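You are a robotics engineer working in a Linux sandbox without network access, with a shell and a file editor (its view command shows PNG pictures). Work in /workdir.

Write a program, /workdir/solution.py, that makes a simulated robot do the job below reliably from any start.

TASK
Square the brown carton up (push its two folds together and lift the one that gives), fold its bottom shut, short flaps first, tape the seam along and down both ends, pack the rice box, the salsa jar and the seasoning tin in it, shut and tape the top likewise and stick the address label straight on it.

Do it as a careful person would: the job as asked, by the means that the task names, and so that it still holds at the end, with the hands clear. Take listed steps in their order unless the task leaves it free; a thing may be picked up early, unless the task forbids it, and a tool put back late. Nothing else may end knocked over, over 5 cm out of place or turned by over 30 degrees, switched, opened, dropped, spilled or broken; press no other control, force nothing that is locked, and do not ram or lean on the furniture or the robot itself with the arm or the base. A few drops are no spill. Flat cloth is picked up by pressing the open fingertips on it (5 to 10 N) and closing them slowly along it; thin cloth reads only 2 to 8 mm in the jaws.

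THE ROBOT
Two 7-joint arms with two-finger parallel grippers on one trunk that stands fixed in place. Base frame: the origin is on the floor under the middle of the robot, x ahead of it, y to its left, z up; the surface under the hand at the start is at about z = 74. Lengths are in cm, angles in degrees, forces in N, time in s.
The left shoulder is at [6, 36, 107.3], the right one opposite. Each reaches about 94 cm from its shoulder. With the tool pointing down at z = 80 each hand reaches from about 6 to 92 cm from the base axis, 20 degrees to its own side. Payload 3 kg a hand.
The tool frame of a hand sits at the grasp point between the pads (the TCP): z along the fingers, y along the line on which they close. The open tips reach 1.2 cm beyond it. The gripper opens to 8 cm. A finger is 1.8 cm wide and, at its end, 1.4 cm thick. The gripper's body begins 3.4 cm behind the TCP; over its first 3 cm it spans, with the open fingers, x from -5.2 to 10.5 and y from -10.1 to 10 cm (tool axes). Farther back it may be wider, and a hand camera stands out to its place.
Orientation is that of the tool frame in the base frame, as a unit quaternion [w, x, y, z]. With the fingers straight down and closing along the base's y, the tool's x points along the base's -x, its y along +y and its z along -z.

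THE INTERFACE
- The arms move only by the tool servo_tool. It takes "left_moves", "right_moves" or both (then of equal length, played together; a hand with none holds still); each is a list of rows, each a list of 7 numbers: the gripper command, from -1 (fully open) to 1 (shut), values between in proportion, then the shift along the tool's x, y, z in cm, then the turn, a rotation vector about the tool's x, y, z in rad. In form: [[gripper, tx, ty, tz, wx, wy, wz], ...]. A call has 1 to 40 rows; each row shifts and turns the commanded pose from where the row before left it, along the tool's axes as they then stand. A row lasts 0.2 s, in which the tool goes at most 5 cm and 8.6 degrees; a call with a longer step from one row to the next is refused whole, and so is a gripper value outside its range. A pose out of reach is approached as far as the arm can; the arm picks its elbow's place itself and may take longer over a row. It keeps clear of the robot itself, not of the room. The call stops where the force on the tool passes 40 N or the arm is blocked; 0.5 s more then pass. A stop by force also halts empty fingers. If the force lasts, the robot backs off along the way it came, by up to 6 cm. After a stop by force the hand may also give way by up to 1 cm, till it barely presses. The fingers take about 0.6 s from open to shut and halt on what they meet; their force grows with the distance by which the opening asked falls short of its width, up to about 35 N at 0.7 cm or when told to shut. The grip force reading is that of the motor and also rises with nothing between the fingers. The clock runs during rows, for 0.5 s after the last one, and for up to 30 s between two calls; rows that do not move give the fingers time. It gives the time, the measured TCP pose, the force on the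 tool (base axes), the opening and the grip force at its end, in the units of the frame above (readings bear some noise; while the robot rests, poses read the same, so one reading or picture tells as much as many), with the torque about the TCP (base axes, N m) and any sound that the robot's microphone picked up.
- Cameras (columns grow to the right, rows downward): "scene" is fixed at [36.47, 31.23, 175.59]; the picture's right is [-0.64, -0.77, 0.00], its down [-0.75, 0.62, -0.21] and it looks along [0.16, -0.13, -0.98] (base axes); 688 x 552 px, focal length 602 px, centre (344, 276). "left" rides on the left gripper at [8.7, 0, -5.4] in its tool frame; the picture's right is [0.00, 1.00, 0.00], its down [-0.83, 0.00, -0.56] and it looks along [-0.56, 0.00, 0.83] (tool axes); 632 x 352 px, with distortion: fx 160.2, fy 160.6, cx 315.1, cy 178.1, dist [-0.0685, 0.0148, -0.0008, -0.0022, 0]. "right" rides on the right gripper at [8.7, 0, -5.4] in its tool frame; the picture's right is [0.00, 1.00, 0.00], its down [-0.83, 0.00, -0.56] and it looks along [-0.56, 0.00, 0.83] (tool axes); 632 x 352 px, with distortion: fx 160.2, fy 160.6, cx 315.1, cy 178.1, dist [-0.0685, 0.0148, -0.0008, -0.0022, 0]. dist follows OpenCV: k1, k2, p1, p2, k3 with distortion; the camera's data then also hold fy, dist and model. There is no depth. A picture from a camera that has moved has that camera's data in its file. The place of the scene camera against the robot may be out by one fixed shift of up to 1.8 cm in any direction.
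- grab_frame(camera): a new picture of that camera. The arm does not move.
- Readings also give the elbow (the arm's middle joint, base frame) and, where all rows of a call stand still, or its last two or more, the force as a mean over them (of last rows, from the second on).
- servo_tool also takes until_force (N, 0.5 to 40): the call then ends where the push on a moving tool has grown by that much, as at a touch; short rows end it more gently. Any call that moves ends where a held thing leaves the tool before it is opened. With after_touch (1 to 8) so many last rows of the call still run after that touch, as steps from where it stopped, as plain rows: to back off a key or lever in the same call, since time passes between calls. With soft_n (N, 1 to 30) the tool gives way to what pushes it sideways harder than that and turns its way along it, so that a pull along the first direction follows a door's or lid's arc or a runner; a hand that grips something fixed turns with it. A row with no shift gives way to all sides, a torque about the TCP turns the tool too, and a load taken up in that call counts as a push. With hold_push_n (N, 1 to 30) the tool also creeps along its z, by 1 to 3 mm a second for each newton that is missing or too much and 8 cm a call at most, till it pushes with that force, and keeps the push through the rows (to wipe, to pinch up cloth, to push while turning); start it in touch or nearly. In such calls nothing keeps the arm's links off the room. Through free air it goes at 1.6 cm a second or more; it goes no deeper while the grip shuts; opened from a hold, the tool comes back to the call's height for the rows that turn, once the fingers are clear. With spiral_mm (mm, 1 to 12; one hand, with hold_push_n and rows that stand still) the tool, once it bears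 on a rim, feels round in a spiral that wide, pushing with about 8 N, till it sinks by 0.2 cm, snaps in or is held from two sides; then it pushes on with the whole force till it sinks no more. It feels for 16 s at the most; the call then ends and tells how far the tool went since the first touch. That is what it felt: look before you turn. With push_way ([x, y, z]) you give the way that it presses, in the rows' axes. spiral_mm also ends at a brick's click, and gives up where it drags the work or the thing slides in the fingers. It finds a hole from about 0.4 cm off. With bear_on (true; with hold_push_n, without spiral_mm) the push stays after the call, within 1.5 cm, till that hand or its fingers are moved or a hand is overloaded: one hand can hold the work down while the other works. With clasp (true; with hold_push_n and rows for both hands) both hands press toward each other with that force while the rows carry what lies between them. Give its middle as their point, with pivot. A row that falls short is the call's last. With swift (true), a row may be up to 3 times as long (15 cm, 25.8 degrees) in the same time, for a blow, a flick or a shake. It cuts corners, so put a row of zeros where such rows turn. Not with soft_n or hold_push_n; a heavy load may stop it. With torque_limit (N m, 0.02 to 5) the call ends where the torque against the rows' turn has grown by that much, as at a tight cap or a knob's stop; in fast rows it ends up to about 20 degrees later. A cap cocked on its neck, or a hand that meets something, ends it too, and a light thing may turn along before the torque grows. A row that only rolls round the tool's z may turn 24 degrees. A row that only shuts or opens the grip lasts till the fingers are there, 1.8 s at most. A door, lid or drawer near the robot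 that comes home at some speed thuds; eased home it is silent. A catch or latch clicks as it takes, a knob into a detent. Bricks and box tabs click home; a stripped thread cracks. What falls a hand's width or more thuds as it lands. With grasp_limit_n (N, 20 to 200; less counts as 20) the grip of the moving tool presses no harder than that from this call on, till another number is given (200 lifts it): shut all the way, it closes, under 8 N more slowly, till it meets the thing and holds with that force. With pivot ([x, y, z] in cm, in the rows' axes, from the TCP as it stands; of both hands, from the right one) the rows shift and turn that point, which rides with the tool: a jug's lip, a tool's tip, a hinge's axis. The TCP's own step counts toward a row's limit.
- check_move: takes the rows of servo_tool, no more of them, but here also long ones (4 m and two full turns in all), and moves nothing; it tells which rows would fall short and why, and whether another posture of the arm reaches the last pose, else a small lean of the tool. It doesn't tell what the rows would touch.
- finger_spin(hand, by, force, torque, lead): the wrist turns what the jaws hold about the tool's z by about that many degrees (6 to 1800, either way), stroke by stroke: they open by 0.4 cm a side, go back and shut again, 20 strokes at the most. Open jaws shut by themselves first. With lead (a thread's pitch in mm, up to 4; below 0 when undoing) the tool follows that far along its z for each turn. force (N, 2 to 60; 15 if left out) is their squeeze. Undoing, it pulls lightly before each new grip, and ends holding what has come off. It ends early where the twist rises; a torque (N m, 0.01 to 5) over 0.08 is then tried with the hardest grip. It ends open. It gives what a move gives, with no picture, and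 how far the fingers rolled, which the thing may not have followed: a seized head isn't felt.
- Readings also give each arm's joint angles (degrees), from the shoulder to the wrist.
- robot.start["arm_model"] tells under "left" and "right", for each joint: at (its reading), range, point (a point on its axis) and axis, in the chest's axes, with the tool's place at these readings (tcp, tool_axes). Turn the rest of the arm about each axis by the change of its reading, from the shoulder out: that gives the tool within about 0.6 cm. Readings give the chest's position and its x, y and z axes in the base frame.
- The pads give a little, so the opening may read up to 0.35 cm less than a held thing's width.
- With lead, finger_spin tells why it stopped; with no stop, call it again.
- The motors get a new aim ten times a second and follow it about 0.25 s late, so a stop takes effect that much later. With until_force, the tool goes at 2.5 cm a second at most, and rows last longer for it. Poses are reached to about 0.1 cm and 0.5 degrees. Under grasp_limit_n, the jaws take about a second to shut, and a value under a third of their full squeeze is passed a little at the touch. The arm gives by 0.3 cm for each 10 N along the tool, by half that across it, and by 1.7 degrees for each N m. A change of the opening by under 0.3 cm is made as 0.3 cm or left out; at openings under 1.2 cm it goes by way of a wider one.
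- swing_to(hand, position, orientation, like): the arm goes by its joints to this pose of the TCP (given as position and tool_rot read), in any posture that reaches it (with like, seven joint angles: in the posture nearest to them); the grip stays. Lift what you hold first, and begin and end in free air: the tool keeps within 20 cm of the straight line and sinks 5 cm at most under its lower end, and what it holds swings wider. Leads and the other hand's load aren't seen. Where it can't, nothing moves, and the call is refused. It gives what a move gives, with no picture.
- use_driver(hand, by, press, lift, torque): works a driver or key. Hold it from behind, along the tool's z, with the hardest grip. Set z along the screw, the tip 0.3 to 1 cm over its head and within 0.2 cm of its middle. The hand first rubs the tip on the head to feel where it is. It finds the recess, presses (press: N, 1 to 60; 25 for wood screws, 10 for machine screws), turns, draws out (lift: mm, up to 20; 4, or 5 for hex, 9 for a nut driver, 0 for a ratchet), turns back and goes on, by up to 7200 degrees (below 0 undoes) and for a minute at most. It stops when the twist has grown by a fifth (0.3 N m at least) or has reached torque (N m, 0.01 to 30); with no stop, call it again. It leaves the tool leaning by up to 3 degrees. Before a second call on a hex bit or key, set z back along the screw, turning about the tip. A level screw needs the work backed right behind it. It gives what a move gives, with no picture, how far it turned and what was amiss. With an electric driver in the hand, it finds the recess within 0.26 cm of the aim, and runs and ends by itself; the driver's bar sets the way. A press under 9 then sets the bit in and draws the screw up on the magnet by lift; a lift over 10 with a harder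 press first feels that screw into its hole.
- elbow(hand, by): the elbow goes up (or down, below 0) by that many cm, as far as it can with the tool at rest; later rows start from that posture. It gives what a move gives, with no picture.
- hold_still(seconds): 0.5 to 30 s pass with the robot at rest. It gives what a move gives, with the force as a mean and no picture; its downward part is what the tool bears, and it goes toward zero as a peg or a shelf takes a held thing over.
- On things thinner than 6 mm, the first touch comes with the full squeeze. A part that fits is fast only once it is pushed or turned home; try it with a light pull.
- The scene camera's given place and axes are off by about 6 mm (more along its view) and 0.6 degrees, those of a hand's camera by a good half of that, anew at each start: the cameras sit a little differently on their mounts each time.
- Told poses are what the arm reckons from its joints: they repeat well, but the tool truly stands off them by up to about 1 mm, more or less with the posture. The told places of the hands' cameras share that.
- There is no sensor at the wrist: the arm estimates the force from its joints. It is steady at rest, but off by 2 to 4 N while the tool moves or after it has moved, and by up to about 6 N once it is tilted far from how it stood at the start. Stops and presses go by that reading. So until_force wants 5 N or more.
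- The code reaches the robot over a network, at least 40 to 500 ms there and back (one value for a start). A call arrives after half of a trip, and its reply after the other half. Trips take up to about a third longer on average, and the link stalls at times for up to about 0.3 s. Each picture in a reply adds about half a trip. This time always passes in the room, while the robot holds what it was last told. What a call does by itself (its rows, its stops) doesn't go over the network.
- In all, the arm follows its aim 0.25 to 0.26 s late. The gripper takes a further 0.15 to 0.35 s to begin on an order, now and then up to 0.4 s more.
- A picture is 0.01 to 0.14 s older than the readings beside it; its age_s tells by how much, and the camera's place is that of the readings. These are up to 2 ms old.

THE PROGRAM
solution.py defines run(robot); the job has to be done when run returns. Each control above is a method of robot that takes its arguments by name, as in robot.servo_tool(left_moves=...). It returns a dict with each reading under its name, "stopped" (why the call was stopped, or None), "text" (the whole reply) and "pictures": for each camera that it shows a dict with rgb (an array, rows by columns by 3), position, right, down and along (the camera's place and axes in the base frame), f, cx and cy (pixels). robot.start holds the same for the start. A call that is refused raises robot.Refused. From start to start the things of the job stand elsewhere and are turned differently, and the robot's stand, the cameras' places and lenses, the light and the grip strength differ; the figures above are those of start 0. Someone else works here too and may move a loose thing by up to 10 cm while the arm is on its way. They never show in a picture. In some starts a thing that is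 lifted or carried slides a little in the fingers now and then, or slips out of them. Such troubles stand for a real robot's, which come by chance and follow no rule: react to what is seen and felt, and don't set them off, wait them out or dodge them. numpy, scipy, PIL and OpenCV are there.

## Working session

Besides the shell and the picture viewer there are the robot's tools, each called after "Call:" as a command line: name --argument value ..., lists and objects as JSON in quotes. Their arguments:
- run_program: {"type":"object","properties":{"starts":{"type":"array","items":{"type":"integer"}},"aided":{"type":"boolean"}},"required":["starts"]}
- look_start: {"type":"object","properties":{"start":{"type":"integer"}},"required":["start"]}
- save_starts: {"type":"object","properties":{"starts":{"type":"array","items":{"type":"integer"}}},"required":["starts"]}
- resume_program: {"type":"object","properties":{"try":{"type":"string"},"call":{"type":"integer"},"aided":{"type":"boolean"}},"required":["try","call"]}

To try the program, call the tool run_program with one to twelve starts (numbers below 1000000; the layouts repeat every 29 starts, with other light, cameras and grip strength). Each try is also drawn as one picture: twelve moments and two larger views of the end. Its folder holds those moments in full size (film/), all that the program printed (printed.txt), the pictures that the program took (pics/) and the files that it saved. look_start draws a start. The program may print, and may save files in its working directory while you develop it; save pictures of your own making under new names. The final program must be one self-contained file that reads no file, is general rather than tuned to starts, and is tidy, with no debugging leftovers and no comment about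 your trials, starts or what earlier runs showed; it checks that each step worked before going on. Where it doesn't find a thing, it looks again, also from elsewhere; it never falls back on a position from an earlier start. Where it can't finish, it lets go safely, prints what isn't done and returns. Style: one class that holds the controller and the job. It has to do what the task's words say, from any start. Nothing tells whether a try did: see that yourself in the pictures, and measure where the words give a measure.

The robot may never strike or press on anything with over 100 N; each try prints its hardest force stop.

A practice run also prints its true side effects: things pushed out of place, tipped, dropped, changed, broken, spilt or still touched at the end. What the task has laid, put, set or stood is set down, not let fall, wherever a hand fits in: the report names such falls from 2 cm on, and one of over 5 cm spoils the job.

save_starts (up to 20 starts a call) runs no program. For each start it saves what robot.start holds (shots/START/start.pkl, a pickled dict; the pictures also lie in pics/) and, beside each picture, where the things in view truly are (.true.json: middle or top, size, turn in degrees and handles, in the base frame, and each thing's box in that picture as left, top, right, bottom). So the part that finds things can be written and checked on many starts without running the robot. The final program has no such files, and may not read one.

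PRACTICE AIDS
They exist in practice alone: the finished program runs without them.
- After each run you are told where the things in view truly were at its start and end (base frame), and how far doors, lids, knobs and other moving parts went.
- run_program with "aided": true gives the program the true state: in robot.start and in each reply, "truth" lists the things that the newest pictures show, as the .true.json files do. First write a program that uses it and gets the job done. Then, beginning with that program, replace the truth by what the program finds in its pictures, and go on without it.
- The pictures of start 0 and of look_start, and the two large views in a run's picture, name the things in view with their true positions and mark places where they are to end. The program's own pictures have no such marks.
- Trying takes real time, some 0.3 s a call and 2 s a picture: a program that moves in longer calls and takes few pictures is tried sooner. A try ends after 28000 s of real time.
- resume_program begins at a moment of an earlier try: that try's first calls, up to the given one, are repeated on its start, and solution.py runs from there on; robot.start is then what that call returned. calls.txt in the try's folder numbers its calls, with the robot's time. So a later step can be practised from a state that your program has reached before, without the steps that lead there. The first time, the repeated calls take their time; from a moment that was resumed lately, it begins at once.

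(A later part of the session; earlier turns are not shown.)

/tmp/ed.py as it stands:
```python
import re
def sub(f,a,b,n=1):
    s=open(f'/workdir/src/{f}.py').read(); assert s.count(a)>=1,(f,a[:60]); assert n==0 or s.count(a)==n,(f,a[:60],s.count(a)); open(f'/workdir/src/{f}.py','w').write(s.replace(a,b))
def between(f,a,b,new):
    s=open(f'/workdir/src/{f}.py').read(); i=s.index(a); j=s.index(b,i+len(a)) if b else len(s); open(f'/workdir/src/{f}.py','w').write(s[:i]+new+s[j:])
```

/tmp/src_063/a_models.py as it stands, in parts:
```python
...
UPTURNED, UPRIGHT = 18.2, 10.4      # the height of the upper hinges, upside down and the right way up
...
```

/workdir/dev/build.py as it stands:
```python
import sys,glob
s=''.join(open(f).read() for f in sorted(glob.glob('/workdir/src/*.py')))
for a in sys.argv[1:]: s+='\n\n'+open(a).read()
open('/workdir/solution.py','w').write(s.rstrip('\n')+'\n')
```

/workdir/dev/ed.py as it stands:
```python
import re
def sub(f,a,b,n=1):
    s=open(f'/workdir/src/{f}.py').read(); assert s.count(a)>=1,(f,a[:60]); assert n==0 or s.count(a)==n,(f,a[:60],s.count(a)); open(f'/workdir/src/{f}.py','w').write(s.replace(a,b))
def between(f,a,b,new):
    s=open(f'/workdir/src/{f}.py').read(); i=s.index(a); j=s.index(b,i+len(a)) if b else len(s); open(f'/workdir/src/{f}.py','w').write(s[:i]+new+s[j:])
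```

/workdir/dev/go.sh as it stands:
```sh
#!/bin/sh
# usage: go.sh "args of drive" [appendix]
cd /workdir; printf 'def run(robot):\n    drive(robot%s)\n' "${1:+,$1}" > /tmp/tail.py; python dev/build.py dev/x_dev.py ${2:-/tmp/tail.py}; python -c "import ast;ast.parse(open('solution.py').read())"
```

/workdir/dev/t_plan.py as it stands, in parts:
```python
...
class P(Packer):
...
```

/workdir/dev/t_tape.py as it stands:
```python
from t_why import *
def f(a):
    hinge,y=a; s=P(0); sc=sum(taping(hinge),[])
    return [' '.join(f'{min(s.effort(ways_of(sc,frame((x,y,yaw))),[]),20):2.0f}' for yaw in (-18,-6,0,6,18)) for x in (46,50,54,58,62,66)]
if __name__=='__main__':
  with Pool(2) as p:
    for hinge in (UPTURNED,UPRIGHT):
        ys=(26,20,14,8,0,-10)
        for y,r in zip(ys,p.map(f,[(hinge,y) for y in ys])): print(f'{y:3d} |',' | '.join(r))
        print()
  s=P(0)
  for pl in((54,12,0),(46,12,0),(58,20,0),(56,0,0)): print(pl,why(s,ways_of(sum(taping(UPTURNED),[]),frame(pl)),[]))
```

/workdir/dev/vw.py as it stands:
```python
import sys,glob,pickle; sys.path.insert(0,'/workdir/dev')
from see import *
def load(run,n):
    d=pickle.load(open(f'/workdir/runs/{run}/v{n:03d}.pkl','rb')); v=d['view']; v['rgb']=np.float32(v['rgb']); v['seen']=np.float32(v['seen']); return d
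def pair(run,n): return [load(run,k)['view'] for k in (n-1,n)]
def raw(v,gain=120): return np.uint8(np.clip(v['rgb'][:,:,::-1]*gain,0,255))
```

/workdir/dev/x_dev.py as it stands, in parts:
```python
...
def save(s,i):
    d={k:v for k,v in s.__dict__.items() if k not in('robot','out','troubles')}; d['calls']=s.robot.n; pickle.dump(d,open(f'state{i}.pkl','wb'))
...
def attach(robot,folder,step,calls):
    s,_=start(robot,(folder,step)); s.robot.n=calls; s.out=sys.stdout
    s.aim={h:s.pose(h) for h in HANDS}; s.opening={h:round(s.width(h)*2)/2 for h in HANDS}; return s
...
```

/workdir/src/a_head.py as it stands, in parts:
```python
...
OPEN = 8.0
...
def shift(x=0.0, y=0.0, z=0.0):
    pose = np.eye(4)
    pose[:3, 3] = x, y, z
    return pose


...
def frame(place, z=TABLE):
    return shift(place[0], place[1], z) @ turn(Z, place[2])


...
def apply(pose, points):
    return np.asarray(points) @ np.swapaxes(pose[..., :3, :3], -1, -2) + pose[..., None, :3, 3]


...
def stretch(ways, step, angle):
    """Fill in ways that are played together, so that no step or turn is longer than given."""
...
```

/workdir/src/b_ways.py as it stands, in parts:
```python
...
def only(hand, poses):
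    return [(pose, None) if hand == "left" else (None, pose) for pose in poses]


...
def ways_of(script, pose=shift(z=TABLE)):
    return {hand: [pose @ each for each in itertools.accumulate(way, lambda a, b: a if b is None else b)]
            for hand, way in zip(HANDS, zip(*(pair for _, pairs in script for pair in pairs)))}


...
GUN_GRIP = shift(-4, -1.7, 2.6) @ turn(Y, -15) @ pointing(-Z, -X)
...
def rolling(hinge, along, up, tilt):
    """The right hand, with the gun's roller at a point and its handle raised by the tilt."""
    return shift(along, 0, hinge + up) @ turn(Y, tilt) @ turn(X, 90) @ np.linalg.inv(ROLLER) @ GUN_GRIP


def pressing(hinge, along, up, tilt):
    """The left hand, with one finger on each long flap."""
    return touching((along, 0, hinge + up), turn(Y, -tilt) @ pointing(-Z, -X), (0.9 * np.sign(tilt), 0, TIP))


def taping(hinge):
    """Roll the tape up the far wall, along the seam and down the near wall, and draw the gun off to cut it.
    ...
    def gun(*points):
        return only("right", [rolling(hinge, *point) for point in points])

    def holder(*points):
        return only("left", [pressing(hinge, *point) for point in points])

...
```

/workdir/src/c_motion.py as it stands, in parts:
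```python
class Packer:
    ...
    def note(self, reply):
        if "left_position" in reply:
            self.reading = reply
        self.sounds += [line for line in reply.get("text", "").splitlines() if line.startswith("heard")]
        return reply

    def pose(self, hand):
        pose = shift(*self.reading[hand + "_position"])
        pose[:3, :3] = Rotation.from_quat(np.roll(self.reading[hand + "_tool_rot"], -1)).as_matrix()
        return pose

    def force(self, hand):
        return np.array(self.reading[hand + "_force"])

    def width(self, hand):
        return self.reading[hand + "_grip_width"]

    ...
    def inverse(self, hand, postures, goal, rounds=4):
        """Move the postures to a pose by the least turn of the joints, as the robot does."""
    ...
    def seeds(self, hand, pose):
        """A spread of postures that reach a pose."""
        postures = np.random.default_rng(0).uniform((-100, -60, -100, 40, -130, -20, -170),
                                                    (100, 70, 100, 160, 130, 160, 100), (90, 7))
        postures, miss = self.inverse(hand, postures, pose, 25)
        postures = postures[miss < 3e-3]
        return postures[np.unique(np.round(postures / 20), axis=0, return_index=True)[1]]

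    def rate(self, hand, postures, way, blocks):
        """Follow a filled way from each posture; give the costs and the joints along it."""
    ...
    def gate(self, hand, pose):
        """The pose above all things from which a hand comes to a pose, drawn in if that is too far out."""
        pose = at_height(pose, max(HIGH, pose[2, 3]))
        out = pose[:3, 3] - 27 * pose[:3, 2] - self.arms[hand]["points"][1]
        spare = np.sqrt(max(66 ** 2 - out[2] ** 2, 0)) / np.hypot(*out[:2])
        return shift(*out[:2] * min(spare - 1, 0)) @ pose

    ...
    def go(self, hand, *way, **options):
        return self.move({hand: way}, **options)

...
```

```bash
cd /workdir; cat > /tmp/t1.py <<'E'
from t_why import *
s=P(0); print(s.arms['right']['range'])
for pl in((54,12,0),(46,12,0),(58,20,0),(56,0,0),(50,0,-6),(52,12,18)):
    W=ways_of(sum(taping(UPTURNED),[]),frame(pl)); w=stretch({h:[s.gate(h,w[0]),*w] for h,w in W.items()},6,14)['right']
    q=np.random.default_rng(0).uniform(*s.arms['right']['range'],(1500,7)); q,m=s.inverse('right',q,w[0],60); q=q[m<3e-3]
    print(pl,len(q),len(s.seeds('right',w[0])),'wrist',np.linalg.norm(w[:,:3,3]-27*w[:,:3,2]-s.arms['right']['points'][1],axis=1)[[0,1,8,12,-8,-4,-1]])
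    if len(q):
        c,tr=s.rate('right',q,w,[]); i=np.argsort(c)[0]; print('   ',c[i].round(1),(c<3).sum(),tr[i,0].round(0),tr[i,12].round(0),tr[i,-6].round(0))
E
dev/py /tmp/t1.py
```

```text
[[-164.  -99. -164.    6. -164.  -33. -209.]
 [ 164.   99.  164.  174.  164.  179.  119.]]
(54, 12, 0) 428 28 wrist [66.  69.4 70.3 68.2 27.4 26.8 29.4]
    2.9 94 [-112.  -30.  126.   90.  103.   76.   75.] [-120.  -44.  133.   83.  112.   77.   70.] [-78.   7. 142. 152. 163.  49. -53.]
(46, 12, 0) 452 28 wrist [65.7 65.7 62.8 60.7 23.6 23.3 26.3]
    48.0 0 [22. 21.  9. 90. 82. 55. 75.] [ 22.  23.  11. 101.  91.  53.  60.] [ 31. -15.  48. 158. 164.  50. -46.]
(58, 20, 0) 443 27 wrist [66.  70.4 77.4 74.4 36.2 35.7 37.7]
    54.6 0 [157. -65. -91.  94.  -8.  23. 119.] [164. -84. -95.  66. -17.  32. 110.] [ 164.  -81. -100.  143.   -1.  -33.   44.]
(56, 0, 0) 448 30 wrist [66.  69.  69.5 67.2 20.7 19.9 23.3]
    0.6 174 [-36.  34.  68.  96.  52.  48.  80.] [-28.  47.  62.  92.  47.  44.  74.] [-82.  32. 126. 167. 146.  41. -62.]
(50, 0, -6) 441 24 wrist [63.5 63.5 60.5 58.4 16.6 16.3 20.3]
    40.3 0 [ 139.  -35. -105.  101.   52.   40.   81.] [ 138.  -42. -104.  111.   56.   31.   67.] [ 84. -25. -21. 170. 164.  48. -63.]
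(52, 12, 18) 485 25 wrist [66.  70.6 78.  74.8 27.2 26.2 28.9]
    25.0 0 [-30.  46.  82.  99.  34.  45.  88.] [-6. 65. 65. 70. 24. 52. 85.] [-48.  94.  87. 172.  18. -31.  11.]
```

```bash
cd /workdir; cat > /tmp/ed1.py <<'E'
from ed import *
between('b_ways','    return ([(3, [(pressing(hinge, -7.5, 12, 12)','FLOOR = 0.65','''    return ([(3, [(pressing(hinge, -7.5, 12, 12), rolling(hinge, 15, 6, 76))] + holder((-7.5, 7, 12))),
             (1.5, holder((-7.5, 1, 12))), (0.4, holder((-7.5, -0.35, 12))), (3, gun((15, -4, 79), (13.8, -4, 82)))],
            [(1, gun((12.4, -4, 82), (12.3, -3.5, 82), (12.3, -0.6, 82))),
             (0.5, gun((12.9, 0.6, 82), (12.6, 1.6, 82), (11.6, 2, 82), (10.3, 2, 82)))],
            [(1, gun((10.3, 1, 82)) + holder((-7.5, -0.35, 40)) + gun((-2, 1, 90))), (3, holder((-7.5, 3, 40)) + aside),
             (1, gun((-3.5, 1, 75), (-5, 0.95, 60), (-6, 0.8, 45), (-7, 0.7, 37))),
             (3, only("left", [shift(0, 10, 10) @ steadying, shift(0, 2, 8) @ steadying, shift(z=1.5) @ steadying])),
             (0.3, only("left", [shift(z=-0.45) @ steadying])), (1, gun((-11.3, 0.7, 37))),
             (0.5, gun((-12.6, 1.1, 37), (-13.8, 0.5, 37), (-13.8, -1.3, 37)))],
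            [(1, gun((-12.4, -1.3, 37), (-12.4, -4.6, 37))), (1, gun((-14, -4.6, 42), (-18, -5.5, 56), (-23.5, -6, 72))),
             (3, [(shift(0, 8, 14) @ steadying, rolling(hinge, -23.5, 4, 72))])])


''')
E
dev/py /tmp/ed1.py; dev/go.sh ""; sed -i 's/(46,50,54,58,62,66)/(42,46,50,54,58,62,66)/' dev/t_tape.py; time dev/py dev/t_tape.py
```

```text
 26 | 20 20 20 20 20 | 20 20 20 20  2 |  4 20 20  3  5 | 20 20 20  2 20 | 20 20 20 20 20 | 20 20 20 20 20 | 20 20 20 20 20
 20 | 20 20 20 20 20 | 20 20 20  4  1 |  5 20 20  2  1 | 20 20  3  1  3 | 20 20  1  2 20 | 20  3 20 20 20 | 20 20 20 20 20
 14 | 20 20 20 20  2 |  3 20 20  2  1 | 20 20  4  1  0 | 20 20  2  1  0 | 20 20  1  1  5 | 20  2  1  3 20 | 20  2 20 20 20
  8 | 20 20 20  4  3 |  3 20 20  2  1 | 20 20  2  1  1 | 20 20  1  0  1 | 20  2  1  0  1 | 20  1  1  1 20 | 20  0  1 20 20
  0 | 20 20 20 20 20 | 20 20  4 20 20 | 20 20  2  1 20 | 20  2  1  1  2 | 20  1  1  1  1 | 20  0  0  0  2 |  4  0  0  1 20
-10 | 20 20 20 20 20 | 20 20 20 20 20 | 20 20 20 20 20 | 20 20 20 20  2 |  3  2  3 20  1 |  2  1  1  1  0 | 20  1  0  0 20

 26 | 20 20 20 20 20 | 20 20 20 20 20 | 20 20 20  4  6 | 20 20 20  2 20 | 20 20 20 20 20 | 20 20 20 20 20 | 20 20 20 20 20
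 20 | 20 20 20 20 20 | 20 20 20 20  2 | 20 20 20  2  1 | 20 20 20  2  4 | 20 20  2  2 20 | 20 20 20 20 20 | 20 20 20 20 20
 14 | 20 20 20 20 20 | 20 20 20  3  1 | 20 20 20  2  1 | 20 20  3  1  1 | 20 20  2  1  5 | 20  2  1  3 20 | 20  2 20 20 20
  8 | 20 20 20 20  3 | 20 20 20  3  2 | 20 20  4  1  1 | 20 20  2  1  1 | 20  3  1  1  1 | 20  2  1  1 20 | 20  1  2 20 20
  0 | 20 20 20 20 20 | 20 20 20 20 20 | 20 20  2  3 20 | 20  3  2  2  2 | 20  1  1  1  1 | 20  1  0  0  2 | 20  0  0  1 20
-10 | 20 20 20 20 20 | 20 20 20 20 20 | 20 20 20 20 20 | 20 20 20 20  2 |  4  2  3  3  1 |  2  0  1  1  1 |  4  1  0  0 20

(54, 12, 0) l 0.6 margin 22(j2@18/54) ease 0.096@53 gap 24.7 miss 0.0@53 | r 1.3 margin 8(j5@44/54) ease 0.114@46 gap 25.3 miss 0.0@14 => 1.9
(46, 12, 0) l 0.5 margin 15(j4@22/54) ease 0.084@39 gap 24.4 miss 0.0@53 | right no seeds => 20.0
(58, 20, 0) l 0.2 margin 22(j7@20/54) ease 0.147@21 gap 26.2 miss 0.0@3 | r 1.3 margin 8(j5@44/54) ease 0.094@2 gap 25.3 miss 0.0@12 => 1.5
(56, 0, 0) l 0.3 margin 37(j6@18/54) ease 0.087@24 gap 22.9 miss 0.0@53 | r 0.2 margin 16(j4@44/54) ease 0.087@53 gap 25.3 miss 0.0@12 => 0.6
real	0m52.186s
user	1m39.219s
sys	0m0.738s
```

```bash
cd /workdir; dev/go.sh ""; tail -3 solution.py
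```

```text
def run(robot):
    drive(robot)
```

Call:
run_program --starts '[15,12,8,27,1,10]' --aided true

```text
start 15: the program ran to its end; ended at 568 s after 340 calls; force stops 0; side effects: none; picture: runs/070_start15/film.png
truly, at the start (base frame, cm): rice box middle [83.7, 5.5, 77.6], turned -152.0 degrees; brown carton inside top [61.9, -20.1, 82.3], turned -116.0 degrees; salsa jar middle [33.9, -43.3, 77.5], turned -112.0 degrees; seasoning tin middle [84.8, -29.3, 77.7], turned -70.0 degrees; address label middle [89.6, -13.5, 81.5], turned -98.0 degrees; brown carton back bottom flap middle [50.7, -32.4, 75.1], turned to 0.0 degrees (shut 90.0, open 0.0); brown carton left bottom flap middle [59.6, -15.1, 74.8], turned to 0.0 degrees (shut 90.0, open 0.0); brown carton front bottom flap middle [57.7, -18.1, 74.2], turned to 0.0 degrees (shut 90.0, open 0.0); brown carton back wall middle [58.8, -36.5, 75.1], turned to 178.0 degrees (shut 90.0, open 0.0); brown carton left wall middle [67.5, -19.0, 74.8], turned to 2.0 degrees (shut 90.0, open 0.0)
truly, at the end (base frame, cm): brown carton middle [37.7, 4.5, 13.7], turned -78.0 degrees; rice box middle [83.7, 5.5, 77.6], turned -152.0 degrees; salsa jar middle [33.9, -43.3, 77.5], turned -112.0 degrees; seasoning tin middle [84.8, -29.3, 77.7], turned -70.0 degrees; address label middle [89.6, -13.5, 81.5], turned -98.0 degrees
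truly, parts that move: brown carton back bottom flap turns from 90 (shut) to 0 (open) degrees: 0 at the start, 0 to 90.3 on the way, 81.1 at the end; brown carton left bottom flap turns from 90 (shut) to 0 (open) degrees: 0 at the start, 0 to 162.5 on the way, 89.1 at the end; brown carton front bottom flap turns from 90 (shut) to 0 (open) degrees: 0 at the start, 0 to 90.3 on the way, 63.4 at the end; brown carton back wall turns from 90 (shut) to 0 (open) degrees: 178 at the start, 45 to 178 on the way, 92.4 at the end; brown carton left wall turns from 90 (shut) to 0 (open) degrees: 2 at the start, 2 to 135 on the way, 87.6 at the end; brown carton left top flap turns from 90 (shut) to 0 (open) degrees: 0 at the start, -0.2 to 0 on the way, -0.2 at the end; brown carton front top flap turns from 90 (shut) to 0 (open) degrees: 0 at the start, 0 to 2.9 on the way, 1.4 at the end; brown carton back top flap turns from 90 (shut) to 0 (open) degrees: 0 at the start, -4.8 to 2.3 on the way, -0.5 at the end
FAILED 4 tape its bottom the right hand feels nothing
4@138:the right hand feels nothing | 4@158:check the carton is not as it should be | 4@205:the right hand feels nothing | 4@225:check the carton is not as it should be | 4@263:the right hand feels nothing | 4@285:check the carton is not as it should be | 4@321:the right hand feels nothing | 4@340:check the carton is not as it should be

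start 12: the program ran to its end; ended at 477 s after 310 calls; force stops 1, the hardest at 40 N; side effects: none; picture: runs/070_start12/film.png
truly, at the start (base frame, cm): brown carton middle [56.2, 22.8, 74.2], turned 6.0 degrees; rice box middle [62.1, 49.7, 77.6], turned -79.0 degrees; brown carton inside top [56.7, 18.3, 82.3], turned 6.0 degrees; salsa jar middle [44.8, -1.5, 77.5], turned -58.0 degrees; seasoning tin middle [46.1, 49.0, 77.7], turned 99.0 degrees; address label middle [75.8, 44.9, 81.5], turned -81.0 degrees; brown carton left bottom flap middle [53.6, 13.7, 74.8], turned to 0.0 degrees (shut 90.0, open 0.0); brown carton left top flap middle [51.8, 31.1, 74.8], turned to 0.0 degrees (shut 90.0, open 0.0); brown carton front top flap middle [55.2, 31.9, 74.2], turned to 0.0 degrees (shut 90.0, open 0.0); brown carton front bottom flap middle [57.1, 13.7, 74.2], turned to 0.0 degrees (shut 90.0, open 0.0); brown carton left wall middle [52.7, 22.4, 74.8], turned to 2.0 degrees (shut 90.0, open 0.0); brown carton back top flap middle [71.1, 33.5, 75.1], turned to 0.0 degrees (shut 90.0, open 0.0); label feeder middle [78.4, 45.3, 77.7], turned -81.0 degrees
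truly, at the end (base frame, cm): brown carton middle [55.5, 28.9, 87.1], turned -170.0 degrees; rice box middle [62.1, 49.7, 77.6], turned -79.0 degrees; brown carton inside top [56.9, 20.8, 91.6], turned -170.0 degrees; salsa jar middle [46.1, -12.1, 77.5], turned -57.0 degrees; seasoning tin middle [46.1, 49.0, 77.7], turned 99.0 degrees; address label middle [75.8, 44.9, 81.5], turned -81.0 degrees; brown carton front bottom flap middle [56.1, 25.6, 94.6], turned to 53.3 degrees (shut 90.0, open 0.0); brown carton right bottom flap middle [49.1, 19.3, 91.9], turned to 88.8 degrees (shut 90.0, open 0.0); brown carton back bottom flap middle [57.1, 15.8, 94.6], turned to 53.3 degrees (shut 90.0, open 0.0); brown carton left bottom flap middle [64.1, 22.1, 91.9], turned to 88.8 degrees (shut 90.0, open 0.0); brown carton back wall middle [57.7, 12.6, 87.1], turned to 92.2 degrees (shut 90.0, open 0.0); brown carton right wall middle [45.1, 18.8, 87.1], turned to 87.8 degrees (shut 90.0, open 0.0); brown carton left wall middle [68.1, 22.7, 87.1], turned to 87.8 degrees (shut 90.0, open 0.0); brown carton front top flap middle [55.6, 28.7, 78.0], turned to 2.0 degrees (shut 90.0, open 0.0); brown carton right top flap middle [45.1, 18.8, 78.4], turned to 0.1 degrees (shut 90.0, open 0.0); brown carton back top flap middle [57.7, 12.6, 78.0], turned to -0.2 degrees (shut 90.0, open 0.0)
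truly, parts that move: brown carton left bottom flap turns from 90 (shut) to 0 (open) degrees: 0 at the start, 0 to 162.4 on the way, 88.8 at the end; brown carton left top flap turns from 90 (shut) to 0 (open) degrees: 0 at the start, -0.2 to 0 on the way, -0.1 at the end; brown carton front top flap turns from 90 (shut) to 0 (open) degrees: 0 at the start, 0 to 3.2 on the way, 2 at the end; brown carton front bottom flap turns from 90 (shut) to 0 (open) degrees: 0 at the start, 0 to 90.3 on the way, 53.3 at the end; brown carton left wall turns from 90 (shut) to 0 (open) degrees: 2 at the start, 2 to 135 on the way, 87.8 at the end; brown carton back top flap turns from 90 (shut) to 0 (open) degrees: 0 at the start, -0.4 to 2 on the way, -0.2 at the end; brown carton back wall turns from 90 (shut) to 0 (open) degrees: 178 at the start, 45 to 178 on the way, 92.2 at the end; brown carton back bottom flap turns from 90 (shut) to 0 (open) degrees: 0 at the start, 0 to 90.3 on the way, 53.3 at the end
FAILED 4 tape its bottom it found no way there; nothing moved
4@171:notdone | 4@183:stopped in row 3 (right hand): the held thing left the tool; | 4@191:notdone | 4@219:it found no way there; nothing moved | 4@237:notdone | 4@267:it found no way there; nothing moved | 4@286:notdone

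start 8: the program ran to its end; ended at 127 s after 63 calls; force stops 0; side effects: none; picture: runs/070_start8/film.png
truly, at the start (base frame, cm): brown carton middle [42.3, 20.3, 74.2], turned -90.0 degrees; rice box middle [41.4, 48.6, 77.6], turned 5.0 degrees; brown carton inside top [37.9, 20.3, 82.3], turned -90.0 degrees; salsa jar middle [33.6, -11.2, 77.5], turned -99.0 degrees; seasoning tin middle [45.8, 39.8, 77.7], turned -180.0 degrees; address label middle [56.9, 45.0, 81.5], turned -72.0 degrees; brown carton back top flap middle [51.6, 4.4, 75.1], turned to 0.0 degrees (shut 90.0, open 0.0); brown carton back wall middle [42.4, 4.3, 75.1], turned to 178.0 degrees (shut 90.0, open 0.0); brown carton back bottom flap middle [33.3, 4.3, 75.1], turned to 0.0 degrees (shut 90.0, open 0.0); brown carton front top flap middle [51.4, 20.4, 74.2], turned to 0.0 degrees (shut 90.0, open 0.0); brown carton left top flap middle [51.0, 23.9, 74.8], turned to 0.0 degrees (shut 90.0, open 0.0); brown carton left wall middle [42.3, 23.8, 74.8], turned to 2.0 degrees (shut 90.0, open 0.0); red tape gun middle [52.3, -13.8, 76.9], turned 8.0 degrees; brown carton front bottom flap middle [33.2, 20.2, 74.2], turned to 0.0 degrees (shut 90.0, open 0.0); brown carton left bottom flap middle [33.5, 23.8, 74.8], turned to 0.0 degrees (shut 90.0, open 0.0); leaflet middle [80.6, 9.5, 87.3], turned -88.0 degrees
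truly, at the end (base frame, cm): brown carton middle [40.8, 20.9, 74.2], turned -76.0 degrees; rice box middle [41.4, 48.6, 77.6], turned 5.0 degrees; brown carton inside top [36.5, 19.8, 82.3], turned -76.0 degrees; salsa jar middle [33.6, -11.2, 77.5], turned -99.0 degrees; seasoning tin middle [45.8, 39.8, 77.7], turned -180.0 degrees; address label middle [56.9, 45.0, 81.5], turned -72.0 degrees; brown carton left wall middle [40.0, 24.3, 75.2], turned to 4.3 degrees (shut 90.0, open 0.0); brown carton left bottom flap middle [31.5, 22.2, 75.2], turned to -0.1 degrees (shut 90.0, open 0.0); brown carton left top flap middle [48.5, 26.4, 75.2], turned to 0.0 degrees (shut 90.0, open 0.0); brown carton front bottom flap middle [31.9, 18.7, 74.2], turned to 0.6 degrees (shut 90.0, open 0.0); brown carton front top flap middle [49.7, 23.0, 74.2], turned to 0.4 degrees (shut 90.0, open 0.0); label feeder middle [59.4, 45.8, 77.7], turned -72.0 degrees; brown carton back wall middle [44.6, 5.4, 75.8], turned to 175.7 degrees (shut 90.0, open 0.0); brown carton back bottom flap middle [35.7, 3.2, 75.7], turned to 0.5 degrees (shut 90.0, open 0.0); brown carton back top flap middle [53.4, 7.5, 75.8], turned to -0.3 degrees (shut 90.0, open 0.0)
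truly, parts that move: brown carton back top flap turns from 90 (shut) to 0 (open) degrees: 0 at the start, -0.4 to 0 on the way, -0.3 at the end; brown carton back wall turns from 90 (shut) to 0 (open) degrees: 178 at the start, 143.7 to 178 on the way, 175.7 at the end; brown carton back bottom flap turns from 90 (shut) to 0 (open) degrees: 0 at the start, 0 to 0.5 on the way, 0.5 at the end; brown carton front top flap turns from 90 (shut) to 0 (open) degrees: 0 at the start, 0 to 0.4 on the way, 0.4 at the end; brown carton left top flap turns from 90 (shut) to 0 (open) degrees: 0 at the start, 0 to 0 on the way, 0 at the end; brown carton left wall turns from 90 (shut) to 0 (open) degrees: 2 at the start, 2 to 36.3 on the way, 4.3 at the end; brown carton front bottom flap turns from 90 (shut) to 0 (open) degrees: 0 at the start, 0 to 0.6 on the way, 0.6 at the end; brown carton left bottom flap turns from 90 (shut) to 0 (open) degrees: 0 at the start, -0.1 to 0 on the way, -0.1 at the end
FAILED 1 square the carton up the left hand fell short
1@39:the left hand fell short | 1@43:check the left hand fell short | 1@46:the left hand fell short | 1@49:check the left hand fell short | 1@53:the left hand fell short | 1@56:check the left hand fell short | 1@60:the left hand fell short | 1@63:check the left hand fell short

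start 27: the program ran to its end; ended at 993 s after 602 calls; force stops 0; side effects: none; picture: runs/070_start27/film.png
truly, at the start (base frame, cm): rice box middle [64.1, 55.9, 77.6], turned 50.0 degrees; brown carton inside top [70.6, 28.2, 82.3], turned -117.0 degrees; salsa jar middle [59.4, -3.1, 77.5], turned -30.0 degrees; seasoning tin middle [55.4, 49.3, 77.7], turned 81.0 degrees; address label middle [77.8, 50.6, 81.5], turned -125.0 degrees; brown carton back wall middle [67.3, 11.9, 75.1], turned to 178.0 degrees (shut 90.0, open 0.0); brown carton back top flap middle [75.5, 7.8, 75.1], turned to 0.0 degrees (shut 90.0, open 0.0); brown carton right bottom flap middle [57.9, 12.7, 74.5], turned to -0.0 degrees (shut 90.0, open 0.0); brown carton back bottom flap middle [59.2, 16.1, 75.1], turned to 0.0 degrees (shut 90.0, open 0.0); red tape gun middle [81.5, -24.3, 76.9], turned 5.0 degrees; brown carton left bottom flap middle [68.3, 33.3, 74.8], turned to 0.0 degrees (shut 90.0, open 0.0); tortilla warmer middle [8.5, 68.5, 77.0], turned 0.0 degrees; brown carton front bottom flap middle [66.4, 30.3, 74.2], turned to 0.0 degrees (shut 90.0, open 0.0); brown carton front top flap middle [82.7, 22.1, 74.2], turned to 0.0 degrees (shut 90.0, open 0.0); brown carton left wall middle [76.1, 29.3, 74.8], turned to 2.0 degrees (shut 90.0, open 0.0)
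truly, at the end (base frame, cm): brown carton middle [58.5, 21.9, 79.2], turned 6.0 degrees; address label middle [59.0, 17.9, 84.5], turned -84.0 degrees; brown carton front top flap middle [58.9, 17.8, 84.3], turned to 90.1 degrees (shut 90.0, open 0.0); brown carton left top flap middle [52.0, 13.1, 83.9], turned to 89.8 degrees (shut 90.0, open 0.0); brown carton back top flap middle [60.4, 9.7, 84.3], turned to 89.9 degrees (shut 90.0, open 0.0); brown carton right top flap middle [67.2, 14.4, 83.9], turned to 89.8 degrees (shut 90.0, open 0.0); brown carton back wall middle [60.8, 5.7, 79.2], turned to 92.3 degrees (shut 90.0, open 0.0); brown carton left wall middle [48.0, 12.6, 79.2], turned to 87.7 degrees (shut 90.0, open 0.0)
truly, parts that move: brown carton back wall turns from 90 (shut) to 0 (open) degrees: 178 at the start, 45 to 178 on the way, 92.3 at the end; brown carton back top flap turns from 90 (shut) to 0 (open) degrees: 0 at the start, -41.5 to 90.3 on the way, 89.9 at the end; brown carton right bottom flap turns from 90 (shut) to 0 (open) degrees: -0 at the start, -0 to 161.1 on the way, 89.7 at the end; brown carton back bottom flap turns from 90 (shut) to 0 (open) degrees: 0 at the start, 0 to 90.3 on the way, 90 at the end; brown carton left bottom flap turns from 90 (shut) to 0 (open) degrees: 0 at the start, 0 to 160 on the way, 89.7 at the end; brown carton front bottom flap turns from 90 (shut) to 0 (open) degrees: 0 at the start, 0 to 90.3 on the way, 90 at the end; brown carton front top flap turns from 90 (shut) to 0 (open) degrees: 0 at the start, -41.6 to 90.3 on the way, 90.1 at the end; brown carton left wall turns from 90 (shut) to 0 (open) degrees: 2 at the start, 2 to 135 on the way, 87.7 at the end
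all done
4@173:notdone

start 1: the program ran to its end; ended at 1250 s after 702 calls; force stops 0; side effects: none; picture: runs/070_start1/film.png
truly, at the start (base frame, cm): rice box middle [46.9, 48.3, 77.6], turned 131.0 degrees; brown carton inside top [41.6, 17.4, 82.3], turned -10.0 degrees; salsa jar middle [30.0, 1.6, 77.5], turned -140.0 degrees; seasoning tin middle [38.2, 55.1, 77.7], turned -91.0 degrees; address label middle [61.8, 52.5, 81.5], turned -94.0 degrees; brown carton left top flap middle [40.4, 31.0, 74.8], turned to 0.0 degrees (shut 90.0, open 0.0); brown carton front top flap middle [44.0, 30.7, 74.2], turned to 0.0 degrees (shut 90.0, open 0.0); brown carton back bottom flap middle [56.5, 10.0, 75.1], turned to 0.0 degrees (shut 90.0, open 0.0); brown carton front bottom flap middle [40.8, 12.8, 74.2], turned to 0.0 degrees (shut 90.0, open 0.0); brown carton left bottom flap middle [37.4, 13.8, 74.8], turned to 0.0 degrees (shut 90.0, open 0.0); brown carton left wall middle [38.9, 22.4, 74.8], turned to 2.0 degrees (shut 90.0, open 0.0); brown carton back wall middle [58.1, 19.0, 75.1], turned to 178.0 degrees (shut 90.0, open 0.0); red tape gun middle [54.2, -11.0, 76.9], turned 21.0 degrees; brown carton back top flap middle [59.7, 27.9, 75.1], turned to 0.0 degrees (shut 90.0, open 0.0); label feeder middle [64.4, 52.3, 77.7], turned -94.0 degrees; leaflet middle [83.3, 19.6, 87.3], turned -93.0 degrees
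truly, at the end (base frame, cm): brown carton middle [51.6, 22.1, 79.2], turned 13.0 degrees; address label middle [52.7, 17.8, 84.5], turned -77.0 degrees; brown carton front top flap middle [52.5, 18.1, 84.3], turned to 90.1 degrees (shut 90.0, open 0.0); brown carton back top flap middle [54.9, 10.2, 84.3], turned to 89.9 degrees (shut 90.0, open 0.0); brown carton left top flap middle [46.2, 12.6, 83.9], turned to 89.8 degrees (shut 90.0, open 0.0); brown carton right top flap middle [61.1, 15.7, 83.9], turned to 89.8 degrees (shut 90.0, open 0.0); red tape gun middle [53.8, -10.7, 76.9], turned 35.0 degrees; brown carton back wall middle [55.8, 6.3, 79.2], turned to 92.3 degrees (shut 90.0, open 0.0); brown carton left wall middle [42.3, 11.5, 79.2], turned to 87.7 degrees (shut 90.0, open 0.0); brown carton right wall middle [65.1, 16.8, 79.2], turned to 87.7 degrees (shut 90.0, open 0.0); label feeder middle [64.5, 52.3, 77.7], turned -94.0 degrees
truly, parts that move: brown carton left top flap turns from 90 (shut) to 0 (open) degrees: 0 at the start, -85.4 to 94.1 on the way, 89.8 at the end; brown carton front top flap turns from 90 (shut) to 0 (open) degrees: 0 at the start, -38.2 to 90.3 on the way, 90.1 at the end; brown carton back bottom flap turns from 90 (shut) to 0 (open) degrees: 0 at the start, 0 to 90.3 on the way, 90 at the end; brown carton front bottom flap turns from 90 (shut) to 0 (open) degrees: 0 at the start, 0 to 90.3 on the way, 90 at the end; brown carton left bottom flap turns from 90 (shut) to 0 (open) degrees: 0 at the start, 0 to 161.9 on the way, 89.7 at the end; brown carton left wall turns from 90 (shut) to 0 (open) degrees: 2 at the start, 2 to 135 on the way, 87.7 at the end; brown carton back wall turns from 90 (shut) to 0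 (open) degrees: 178 at the start, 45 to 178 on the way, 92.3 at the end; brown carton back top flap turns from 90 (shut) to 0 (open) degrees: 0 at the start, -48.4 to 90.3 on the way, 89.9 at the end
all done
4@180:notdone | 12@443:the right hand feels nothing | 12@461:notdone | 12@534:notdone

start 10: the program ran to its end; ended at 699 s after 383 calls; force stops 0; side effects: none; picture: runs/070_start10/film.png
truly, at the start (base frame, cm): brown carton middle [44.2, 28.1, 74.2], turned -97.0 degrees; rice box middle [52.1, 49.4, 77.6], turned 105.0 degrees; brown carton inside top [39.8, 28.6, 82.3], turned -97.0 degrees; salsa jar middle [34.5, -4.3, 77.5], turned -113.0 degrees; seasoning tin middle [42.8, 56.9, 77.7], turned 124.0 degrees; address label middle [57.2, 57.5, 81.5], turned -61.0 degrees; label feeder middle [59.5, 58.7, 77.7], turned -61.0 degrees; brown carton back top flap middle [51.4, 11.1, 75.1], turned to 0.0 degrees (shut 90.0, open 0.0); brown carton back wall middle [42.4, 12.2, 75.1], turned to 178.0 degrees (shut 90.0, open 0.0); brown carton back bottom flap middle [33.3, 13.3, 75.1], turned to 0.0 degrees (shut 90.0, open 0.0); brown carton left wall middle [44.7, 31.6, 74.8], turned to 2.0 degrees (shut 90.0, open 0.0); brown carton left bottom flap middle [36.0, 32.6, 74.8], turned to 0.0 degrees (shut 90.0, open 0.0); red tape gun middle [57.5, -10.6, 76.9], turned -9.0 degrees; brown carton left top flap middle [53.3, 30.5, 74.8], turned to 0.0 degrees (shut 90.0, open 0.0); brown carton front top flap middle [53.3, 27.0, 74.2], turned to 0.0 degrees (shut 90.0, open 0.0); brown carton front bottom flap middle [35.2, 29.1, 74.2], turned to 0.0 degrees (shut 90.0, open 0.0)
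truly, at the end (base frame, cm): brown carton middle [47.9, 26.0, 87.1], turned -167.0 degrees; rice box middle [52.1, 49.4, 77.6], turned 105.0 degrees; brown carton inside top [49.7, 18.0, 91.6], turned -167.0 degrees; salsa jar middle [38.1, -22.0, 77.5], turned -113.0 degrees; seasoning tin middle [42.8, 56.9, 77.7], turned 124.0 degrees; address label middle [57.2, 57.5, 81.5], turned -61.0 degrees; brown carton right bottom flap middle [41.9, 16.2, 91.8], turned to 90.0 degrees (shut 90.0, open 0.0); brown carton right wall middle [37.9, 15.4, 87.1], turned to 87.6 degrees (shut 90.0, open 0.0); brown carton back bottom flap middle [49.9, 13.9, 92.2], turned to 90.1 degrees (shut 90.0, open 0.0); brown carton front bottom flap middle [48.8, 22.0, 92.2], turned to 90.3 degrees (shut 90.0, open 0.0); brown carton back wall middle [50.8, 9.9, 87.1], turned to 92.4 degrees (shut 90.0, open 0.0); brown carton right top flap middle [37.9, 15.4, 78.4], turned to 0.0 degrees (shut 90.0, open 0.0); brown carton left bottom flap middle [56.8, 19.8, 91.8], turned to 90.0 degrees (shut 90.0, open 0.0); brown carton back top flap middle [50.8, 9.9, 78.0], turned to 0.4 degrees (shut 90.0, open 0.0); brown carton left wall middle [60.8, 20.5, 87.1], turned to 87.6 degrees (shut 90.0, open 0.0); red tape gun middle [58.1, -11.0, 76.9], turned -9.0 degrees
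truly, parts that move: brown carton back top flap turns from 90 (shut) to 0 (open) degrees: 0 at the start, 0 to 1.9 on the way, 0.4 at the end; brown carton back wall turns from 90 (shut) to 0 (open) degrees: 178 at the start, 45 to 178 on the way, 92.4 at the end; brown carton back bottom flap turns from 90 (shut) to 0 (open) degrees: 0 at the start, 0 to 90.3 on the way, 90.1 at the end; brown carton left wall turns from 90 (shut) to 0 (open) degrees: 2 at the start, 2 to 135 on the way, 87.6 at the end; brown carton left bottom flap turns from 90 (shut) to 0 (open) degrees: 0 at the start, 0 to 161.4 on the way, 90 at the end; brown carton left top flap turns from 90 (shut) to 0 (open) degrees: 0 at the start, 0 to 0 on the way, 0 at the end; brown carton front top flap turns from 90 (shut) to 0 (open) degrees: 0 at the start, 0 to 2.1 on the way, 1.9 at the end; brown carton front bottom flap turns from 90 (shut) to 0 (open) degrees: 0 at the start, 0 to 90.3 on the way, 90.3 at the end
FAILED 4 tape its bottom it does not look done
4@163:notdone | 4@235:notdone | 4@309:notdone | 4@383:notdone
```

```bash
cd /workdir; echo 15; W=170 dev/lg 070_start15 4 | sed -n 9,36p;  echo 10; W=170 dev/lg 070_start10 4 | sed -n 9,60p | grep -v swing | head -42
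```

```text
15
[91 t199] mv r [34.9 -64.4 76.6] F[-0.4 -0.1 5.8] w2.2
[92 t200] mv r [34.8 -64.4 78.5] F[0.8 0.9 -3.7] w2.2
[95 t208] swing right [-24. 18. 24. 100. 69. 84. 50.] off 1.0
[98 t214] mv l [51.2 -22.7 100.5] F[-0.7 -0.9 0.] w8.0 r [71.7 -20.2 116.7] F[-3.6 3.4 1.4] w2.2
[99 t216] mv l [51.2 -22.7 94.7] F[0.5 -1.6 3.4] w8.0
[100 t218] mv l [51.3 -22.9 94.1] F[1.9 -3.2 15.7] w8.0
[101 t220] mv r [72.5 -20. 106.7] F[2.6 4.7 -0.6] w2.3
[106 t225] felt 1.0 [-0.6, 0.3, 0.8, 1.0, 1.0] 1.0 w 2.38
[107 t227] mv r [71.4 -20.2 110.] F[1.6 5.6 -1.9] w2.39
[108 t230] mv r [69.4 -20.6 112.8] F[2.7 3.8 2.6] w2.45
[115 t237] felt 1.4 [1.4, 3.8, 2.6, 2.6, 3.5, 5.2] 5.2 w 2.53
[116 t241] mv l [50.8 -22.9 93.9] F[-1.8 -2.5 19.2] w8.0 r [59.6 -21.7 111.1] F[-0.5 3.4 1.2] w2.2
[117 t245] mv l [55.5 -5.6 103.5] F[-1.8 -1.3 0.3] w8.0
[118 t250] mv r [38.9 -24.1 106.2] F[-0.6 6.7 -0.1] w2.2
[119 t254] mv l [65.3 -20.5 97.2] F[-1.4 -0.3 6.6] w8.0
[120 t256] mv l [65.4 -20.5 95.9] F[-1.6 0.2 15.4] w7.9
[121 t258] mv r [34.6 -24.6 106.2] F[-0.1 4.8 0.3] w2.2
[122 t261] mv r [32.1 -24.9 104.2] F[-1.1 4.6 1.9] w2.2
[138 t277] felt 3.2 [2.7, 2.5, 2.5, 3.8, 2.2, 2.2] 2.2 w 2.2
[138 t277] TROUBLE RuntimeError('the right hand feels nothing') ['tape', 'bear', 'feel', 'feel']
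 l [65.4 -20.5 95.9] F[-1.9 -1.5 15.3] q[-110 -58 132 68 72 59 16.] | r [35.2 -24.6 104.2] F[-3.1 2.7 1] q[-31 -28 12 168 76 96 -18.] gap 12.6 9 26
[138 t277] holding gun True 2.2 grip 21.2
[140 t279] >> heard: thud, thud 
[143 t285] swing right [18. -61. -52. 144. -45. 71. 3.] off 3.0
[146 t288] holding gun True 2.2 grip 21.1
[147 t289] mv r [35. -64.5 79.1] F[0. 0.3 -1.1] w2.2
[148 t292] mv r [35. -64.4 76.5] F[-1.9 -1.4 -0.2] w2.2
[150 t295] mv r [35. -64.5 76.6] F[-2.2 -0.4 1.8] w4.6
10
[99 t209] mv r [53.3 -11.6 76.4] F[0.9 1.3 0.] w2.2
[100 t210] mv r [53.2 -11.6 78.4] F[-0.3 1.9 -3.8] w2.2
[106 t223] mv l [41.8 17. 100.6] F[-0.7 0.3 -1.8] w8.01 r [62.5 19.6 116.6] F[-1. 2.1 -5.6] w2.2
[107 t225] mv l [41.8 17. 94.8] F[-1.2 0.4 11.1] w7.96
[108 t227] mv l [41.8 17. 93.7] F[-1.9 -1. 15.9] w7.85
[109 t229] mv r [63.2 19.7 106.6] F[0.1 1.8 -5.8] w2.2
[117 t238] >> heard: rip 
[117 t238] felt 1.6 [-1.1, 0.2, 1.4, 2.9, 3.4, 4.3] 4.3 w 2.2
[118 t240] >> heard: rip 
[118 t240] mv r [61.6 19.4 110.] F[4.2 1.4 -5.4] w2.2
[119 t244] mv r [59.4 19.2 112.7] F[0.7 1.2 -5.8] w2.2
[122 t247] >> heard: rip 
[122 t247] felt 0.6 [0.6, 0.5] 5.6 w 2.2
[123 t251] >> heard: rip, rip 
[123 t251] mv l [40.9 16.9 93.9] F[2.8 -0.6 2.7] w8.01 r [49.9 18.1 111.9] F[0. 3. 1.1] w2.2
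[124 t254] mv l [45.5 34. 104.3] F[-0.7 -1.4 -0.2] w8.01
[125 t260] >> heard: rip, rip 
[125 t260] mv r [29. 15.7 107.] F[-1.1 2.5 0.] w2.2
[126 t263] mv l [55.2 18.9 97.8] F[-0.7 -0.2 -0.7] w8.01
[127 t266] mv l [55.3 19. 96.] F[-1.2 -1.4 6.1] w7.92
[128 t268] >> heard: rip 
[128 t268] mv r [24.8 15.2 107.] F[-0.6 1.6 1.5] w2.2
[129 t271] mv r [22.3 14.9 104.9] F[0.1 1.7 -6.9] w2.2
[140 t283] felt 2.2 [1.4, 2.2, 3.0, 3.5, 3.6, 4.4] 4.4 w 2.27
[141 t285] mv r [24.4 15.2 101.6] F[-2.5 2.2 -6.3] w2.29
[142 t288] >> heard: snap 
[142 t288] mv r [23.5 15.1 104.9] F[-1.1 3. -5.3] w2.2
[143 t290] mv l [55.1 27. 110.3] F[1.1 -2. -1.4] w8.01 r [23.5 15.1 114.9] F[-0.4 3.4 -5.] w2.2
[146 t296] holding gun True 2.2 grip 24.7
[147 t298] mv r [53.2 -11.8 78.9] F[1.2 0.7 -3.8] w2.2
[148 t301] mv r [53.3 -11.8 76.5] F[0.3 1.1 -1.8] w2.2
[150 t304] mv r [53.3 -11.8 76.6] F[-0.2 0.5 0.3] w4.6
[157 t310] see bottom taped [48.8 17.6 8.4] 0.86 moved [0.2 -0.2 1.9] [47.9, 25.9, 87.1] yaw -171.0 tilt 90 baB90 baT1 baW92 frB90 frT2 leB90 leW88 riB90 riW88
[157 t310] merits bottom taped=0.86 bottom folded=0.86
[157 t310] tape? [-10. 18.3] True
[162 t318] mv l [33.2 15.3 101.3] F[0.2 -1.8 -1.2] w8.01
[163 t318] tape? [-11.8 16.3] False
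[163 t318] NOT DONE
[163 t318] chose [0, ([48.8, 17.6, 8.4]), None] 0s
[163 t318] chose ['right', ([-1. , 0. , -0.3, -4. , -1.7, 2.6]), 2.2, 4.6] 0s
[169 t330] mv r [53.3 -12. 86.6] F[0.6 0.7 -1.] w4.6
[170 t330] see gun [57.7 -10.7 -8.7] 0.73 moved [0.2 0.2 -0.3] err [0.04, 0.02] 0.3
```

```bash
cd /workdir; W=200 dev/lg 070_start15 2 4 | grep "see\|chose"; W=170 dev/lg 070_start15 4 | sed -n 1,9p; ls runs/070_start15/film | head -20; sed -n 1,30p dev/last.py
```

```text
[49 t114] chose [(3.340872117818586), ([58., -22., 6.]), (1,)] 2s
[64 t146] see tube [58.4 -21.7 6.] 0.72 moved [0.4 0.3 0.] [57.8, -13.8, 87.1] yaw -174.0 tilt 90 baW90 leW90 riW90
[64 t146] see tin [85. -29.1 108.7] 0.66 moved [-1. 0.2 -21.7] err [0.19, 0.19] -1.3
[81 t183] see bottom folded [57.9 -22. 6.7] 0.81 moved [-0.5 -0.2 0.7] [57.2, -13.8, 87.1] yaw -174.0 tilt 90 baB46 baT1 baW90 frB46 leB87 leW90 riB87 riW90
[81 t183] STEP 4 tape its bottom
[81 t183] chose [0, ([57.9, -22. , 6.7]), None] 0s
[81 t183] chose ['right', ([-1. , 0. , -0.3, -4. , -1.7, 2.6]), 2.2, 4.6] 0s
[86 t193] mv r [34.7 -64.5 86.6] F[0.9 -1.2 2.6] w4.6
[87 t193] see gun [39.2 -63.7 -12.4] 0.76 moved [0.2 0. 0.] err [0.19, -0.05] -0.4
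[88 t194] mv r [34.9 -64.4 81.6] F[1.1 -1.5 2.7] w4.6
[89 t194] see gun [39.3 -63.6 -11.8] 0.51 moved [0.1 0. 0.5] err [0.33, -0.01] 0.2
[90 t197] mv r [34.9 -64.4 76.5] F[-1.3 0.9 3.7] w4.6
[91 t199] mv r [34.9 -64.4 76.6] F[-0.4 -0.1 5.8] w2.2
00_0s.png
01_42s.png
02_74s.png
03_98s.png
04_128s.png
05_163s.png
06_203s.png
07_256s.png
08_317s.png
09_372s.png
10_462s.png
11_568s.png
from vw import *
run,k=sys.argv[1],int(sys.argv[2])
ns=sorted(int(f[-7:-4]) for f in glob.glob(f'runs/{run}/v*.pkl'))[-k:] if len(sys.argv)<4 else [int(a) for a in sys.argv[2:]]
grid([cv2.resize(raw(load(run,n)['view'],150)[0:310,130:500],None,fx=1.2,fy=1.2) for n in ns],3)
```

View /workdir/runs/070_start15/film.png

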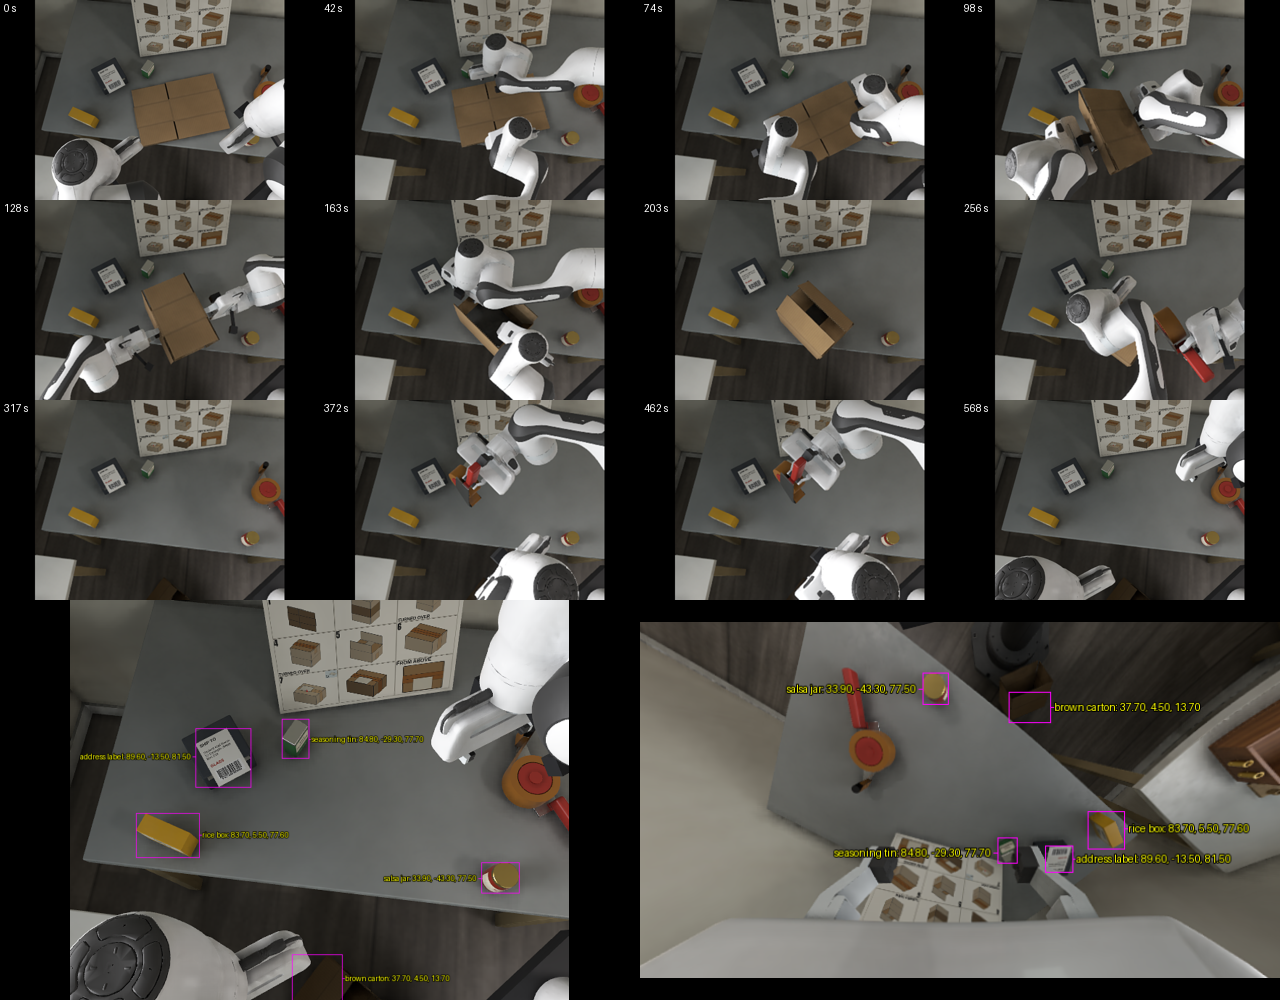

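```bash
cd /workdir; cat > /tmp/e1.py <<'E'
def gun_truth(s,tag,cams=('scene',)):
    from PIL import Image
    for cam in cams:
        r=s.note(s.robot.grab_frame(camera=cam)); Image.fromarray(r['pictures'][cam]['rgb']).save(f'{tag}_{cam}.png')
    g=s.T['red tape gun']; P=np.linalg.inv(s.pose('right')@np.linalg.inv(GUN_GRIP)); C=np.linalg.inv(frame(s.places['carton']))
    print(tag,g['tilt'],'in gun',apply(P,[g['centre'],g['handles'][0]]).round(1).tolist(),s.width('right'),s.force('right'),'wall',apply(C,[s.T['brown carton left wall']['centre']])[0],s.sounds[-1:])
def run(robot):
    s=attach(robot,'070_start15',4,100); s.opening['right']=0; s.opening['left']=OPEN; s.QUIET=True
    P=frame(s.places['carton']); s.aim['left']=P@pressing(UPTURNED,-7.5,-0.35,12)
    gun_truth(s,'a',('scene','left'))
    for i,p in enumerate(((15,2,77),(15,-1,78),(15,-4,79),(14.4,-4,80.5),(13.8,-4,82),(13.2,-4,82))):
        s.go('right',P@rolling(UPTURNED,*p),step=1,rest=1); gun_truth(s,f'b{i}',('scene','left','right') if i==4 else ('scene',))
E
dev/go.sh "" /tmp/e1.py
```

```text
(no output)
```

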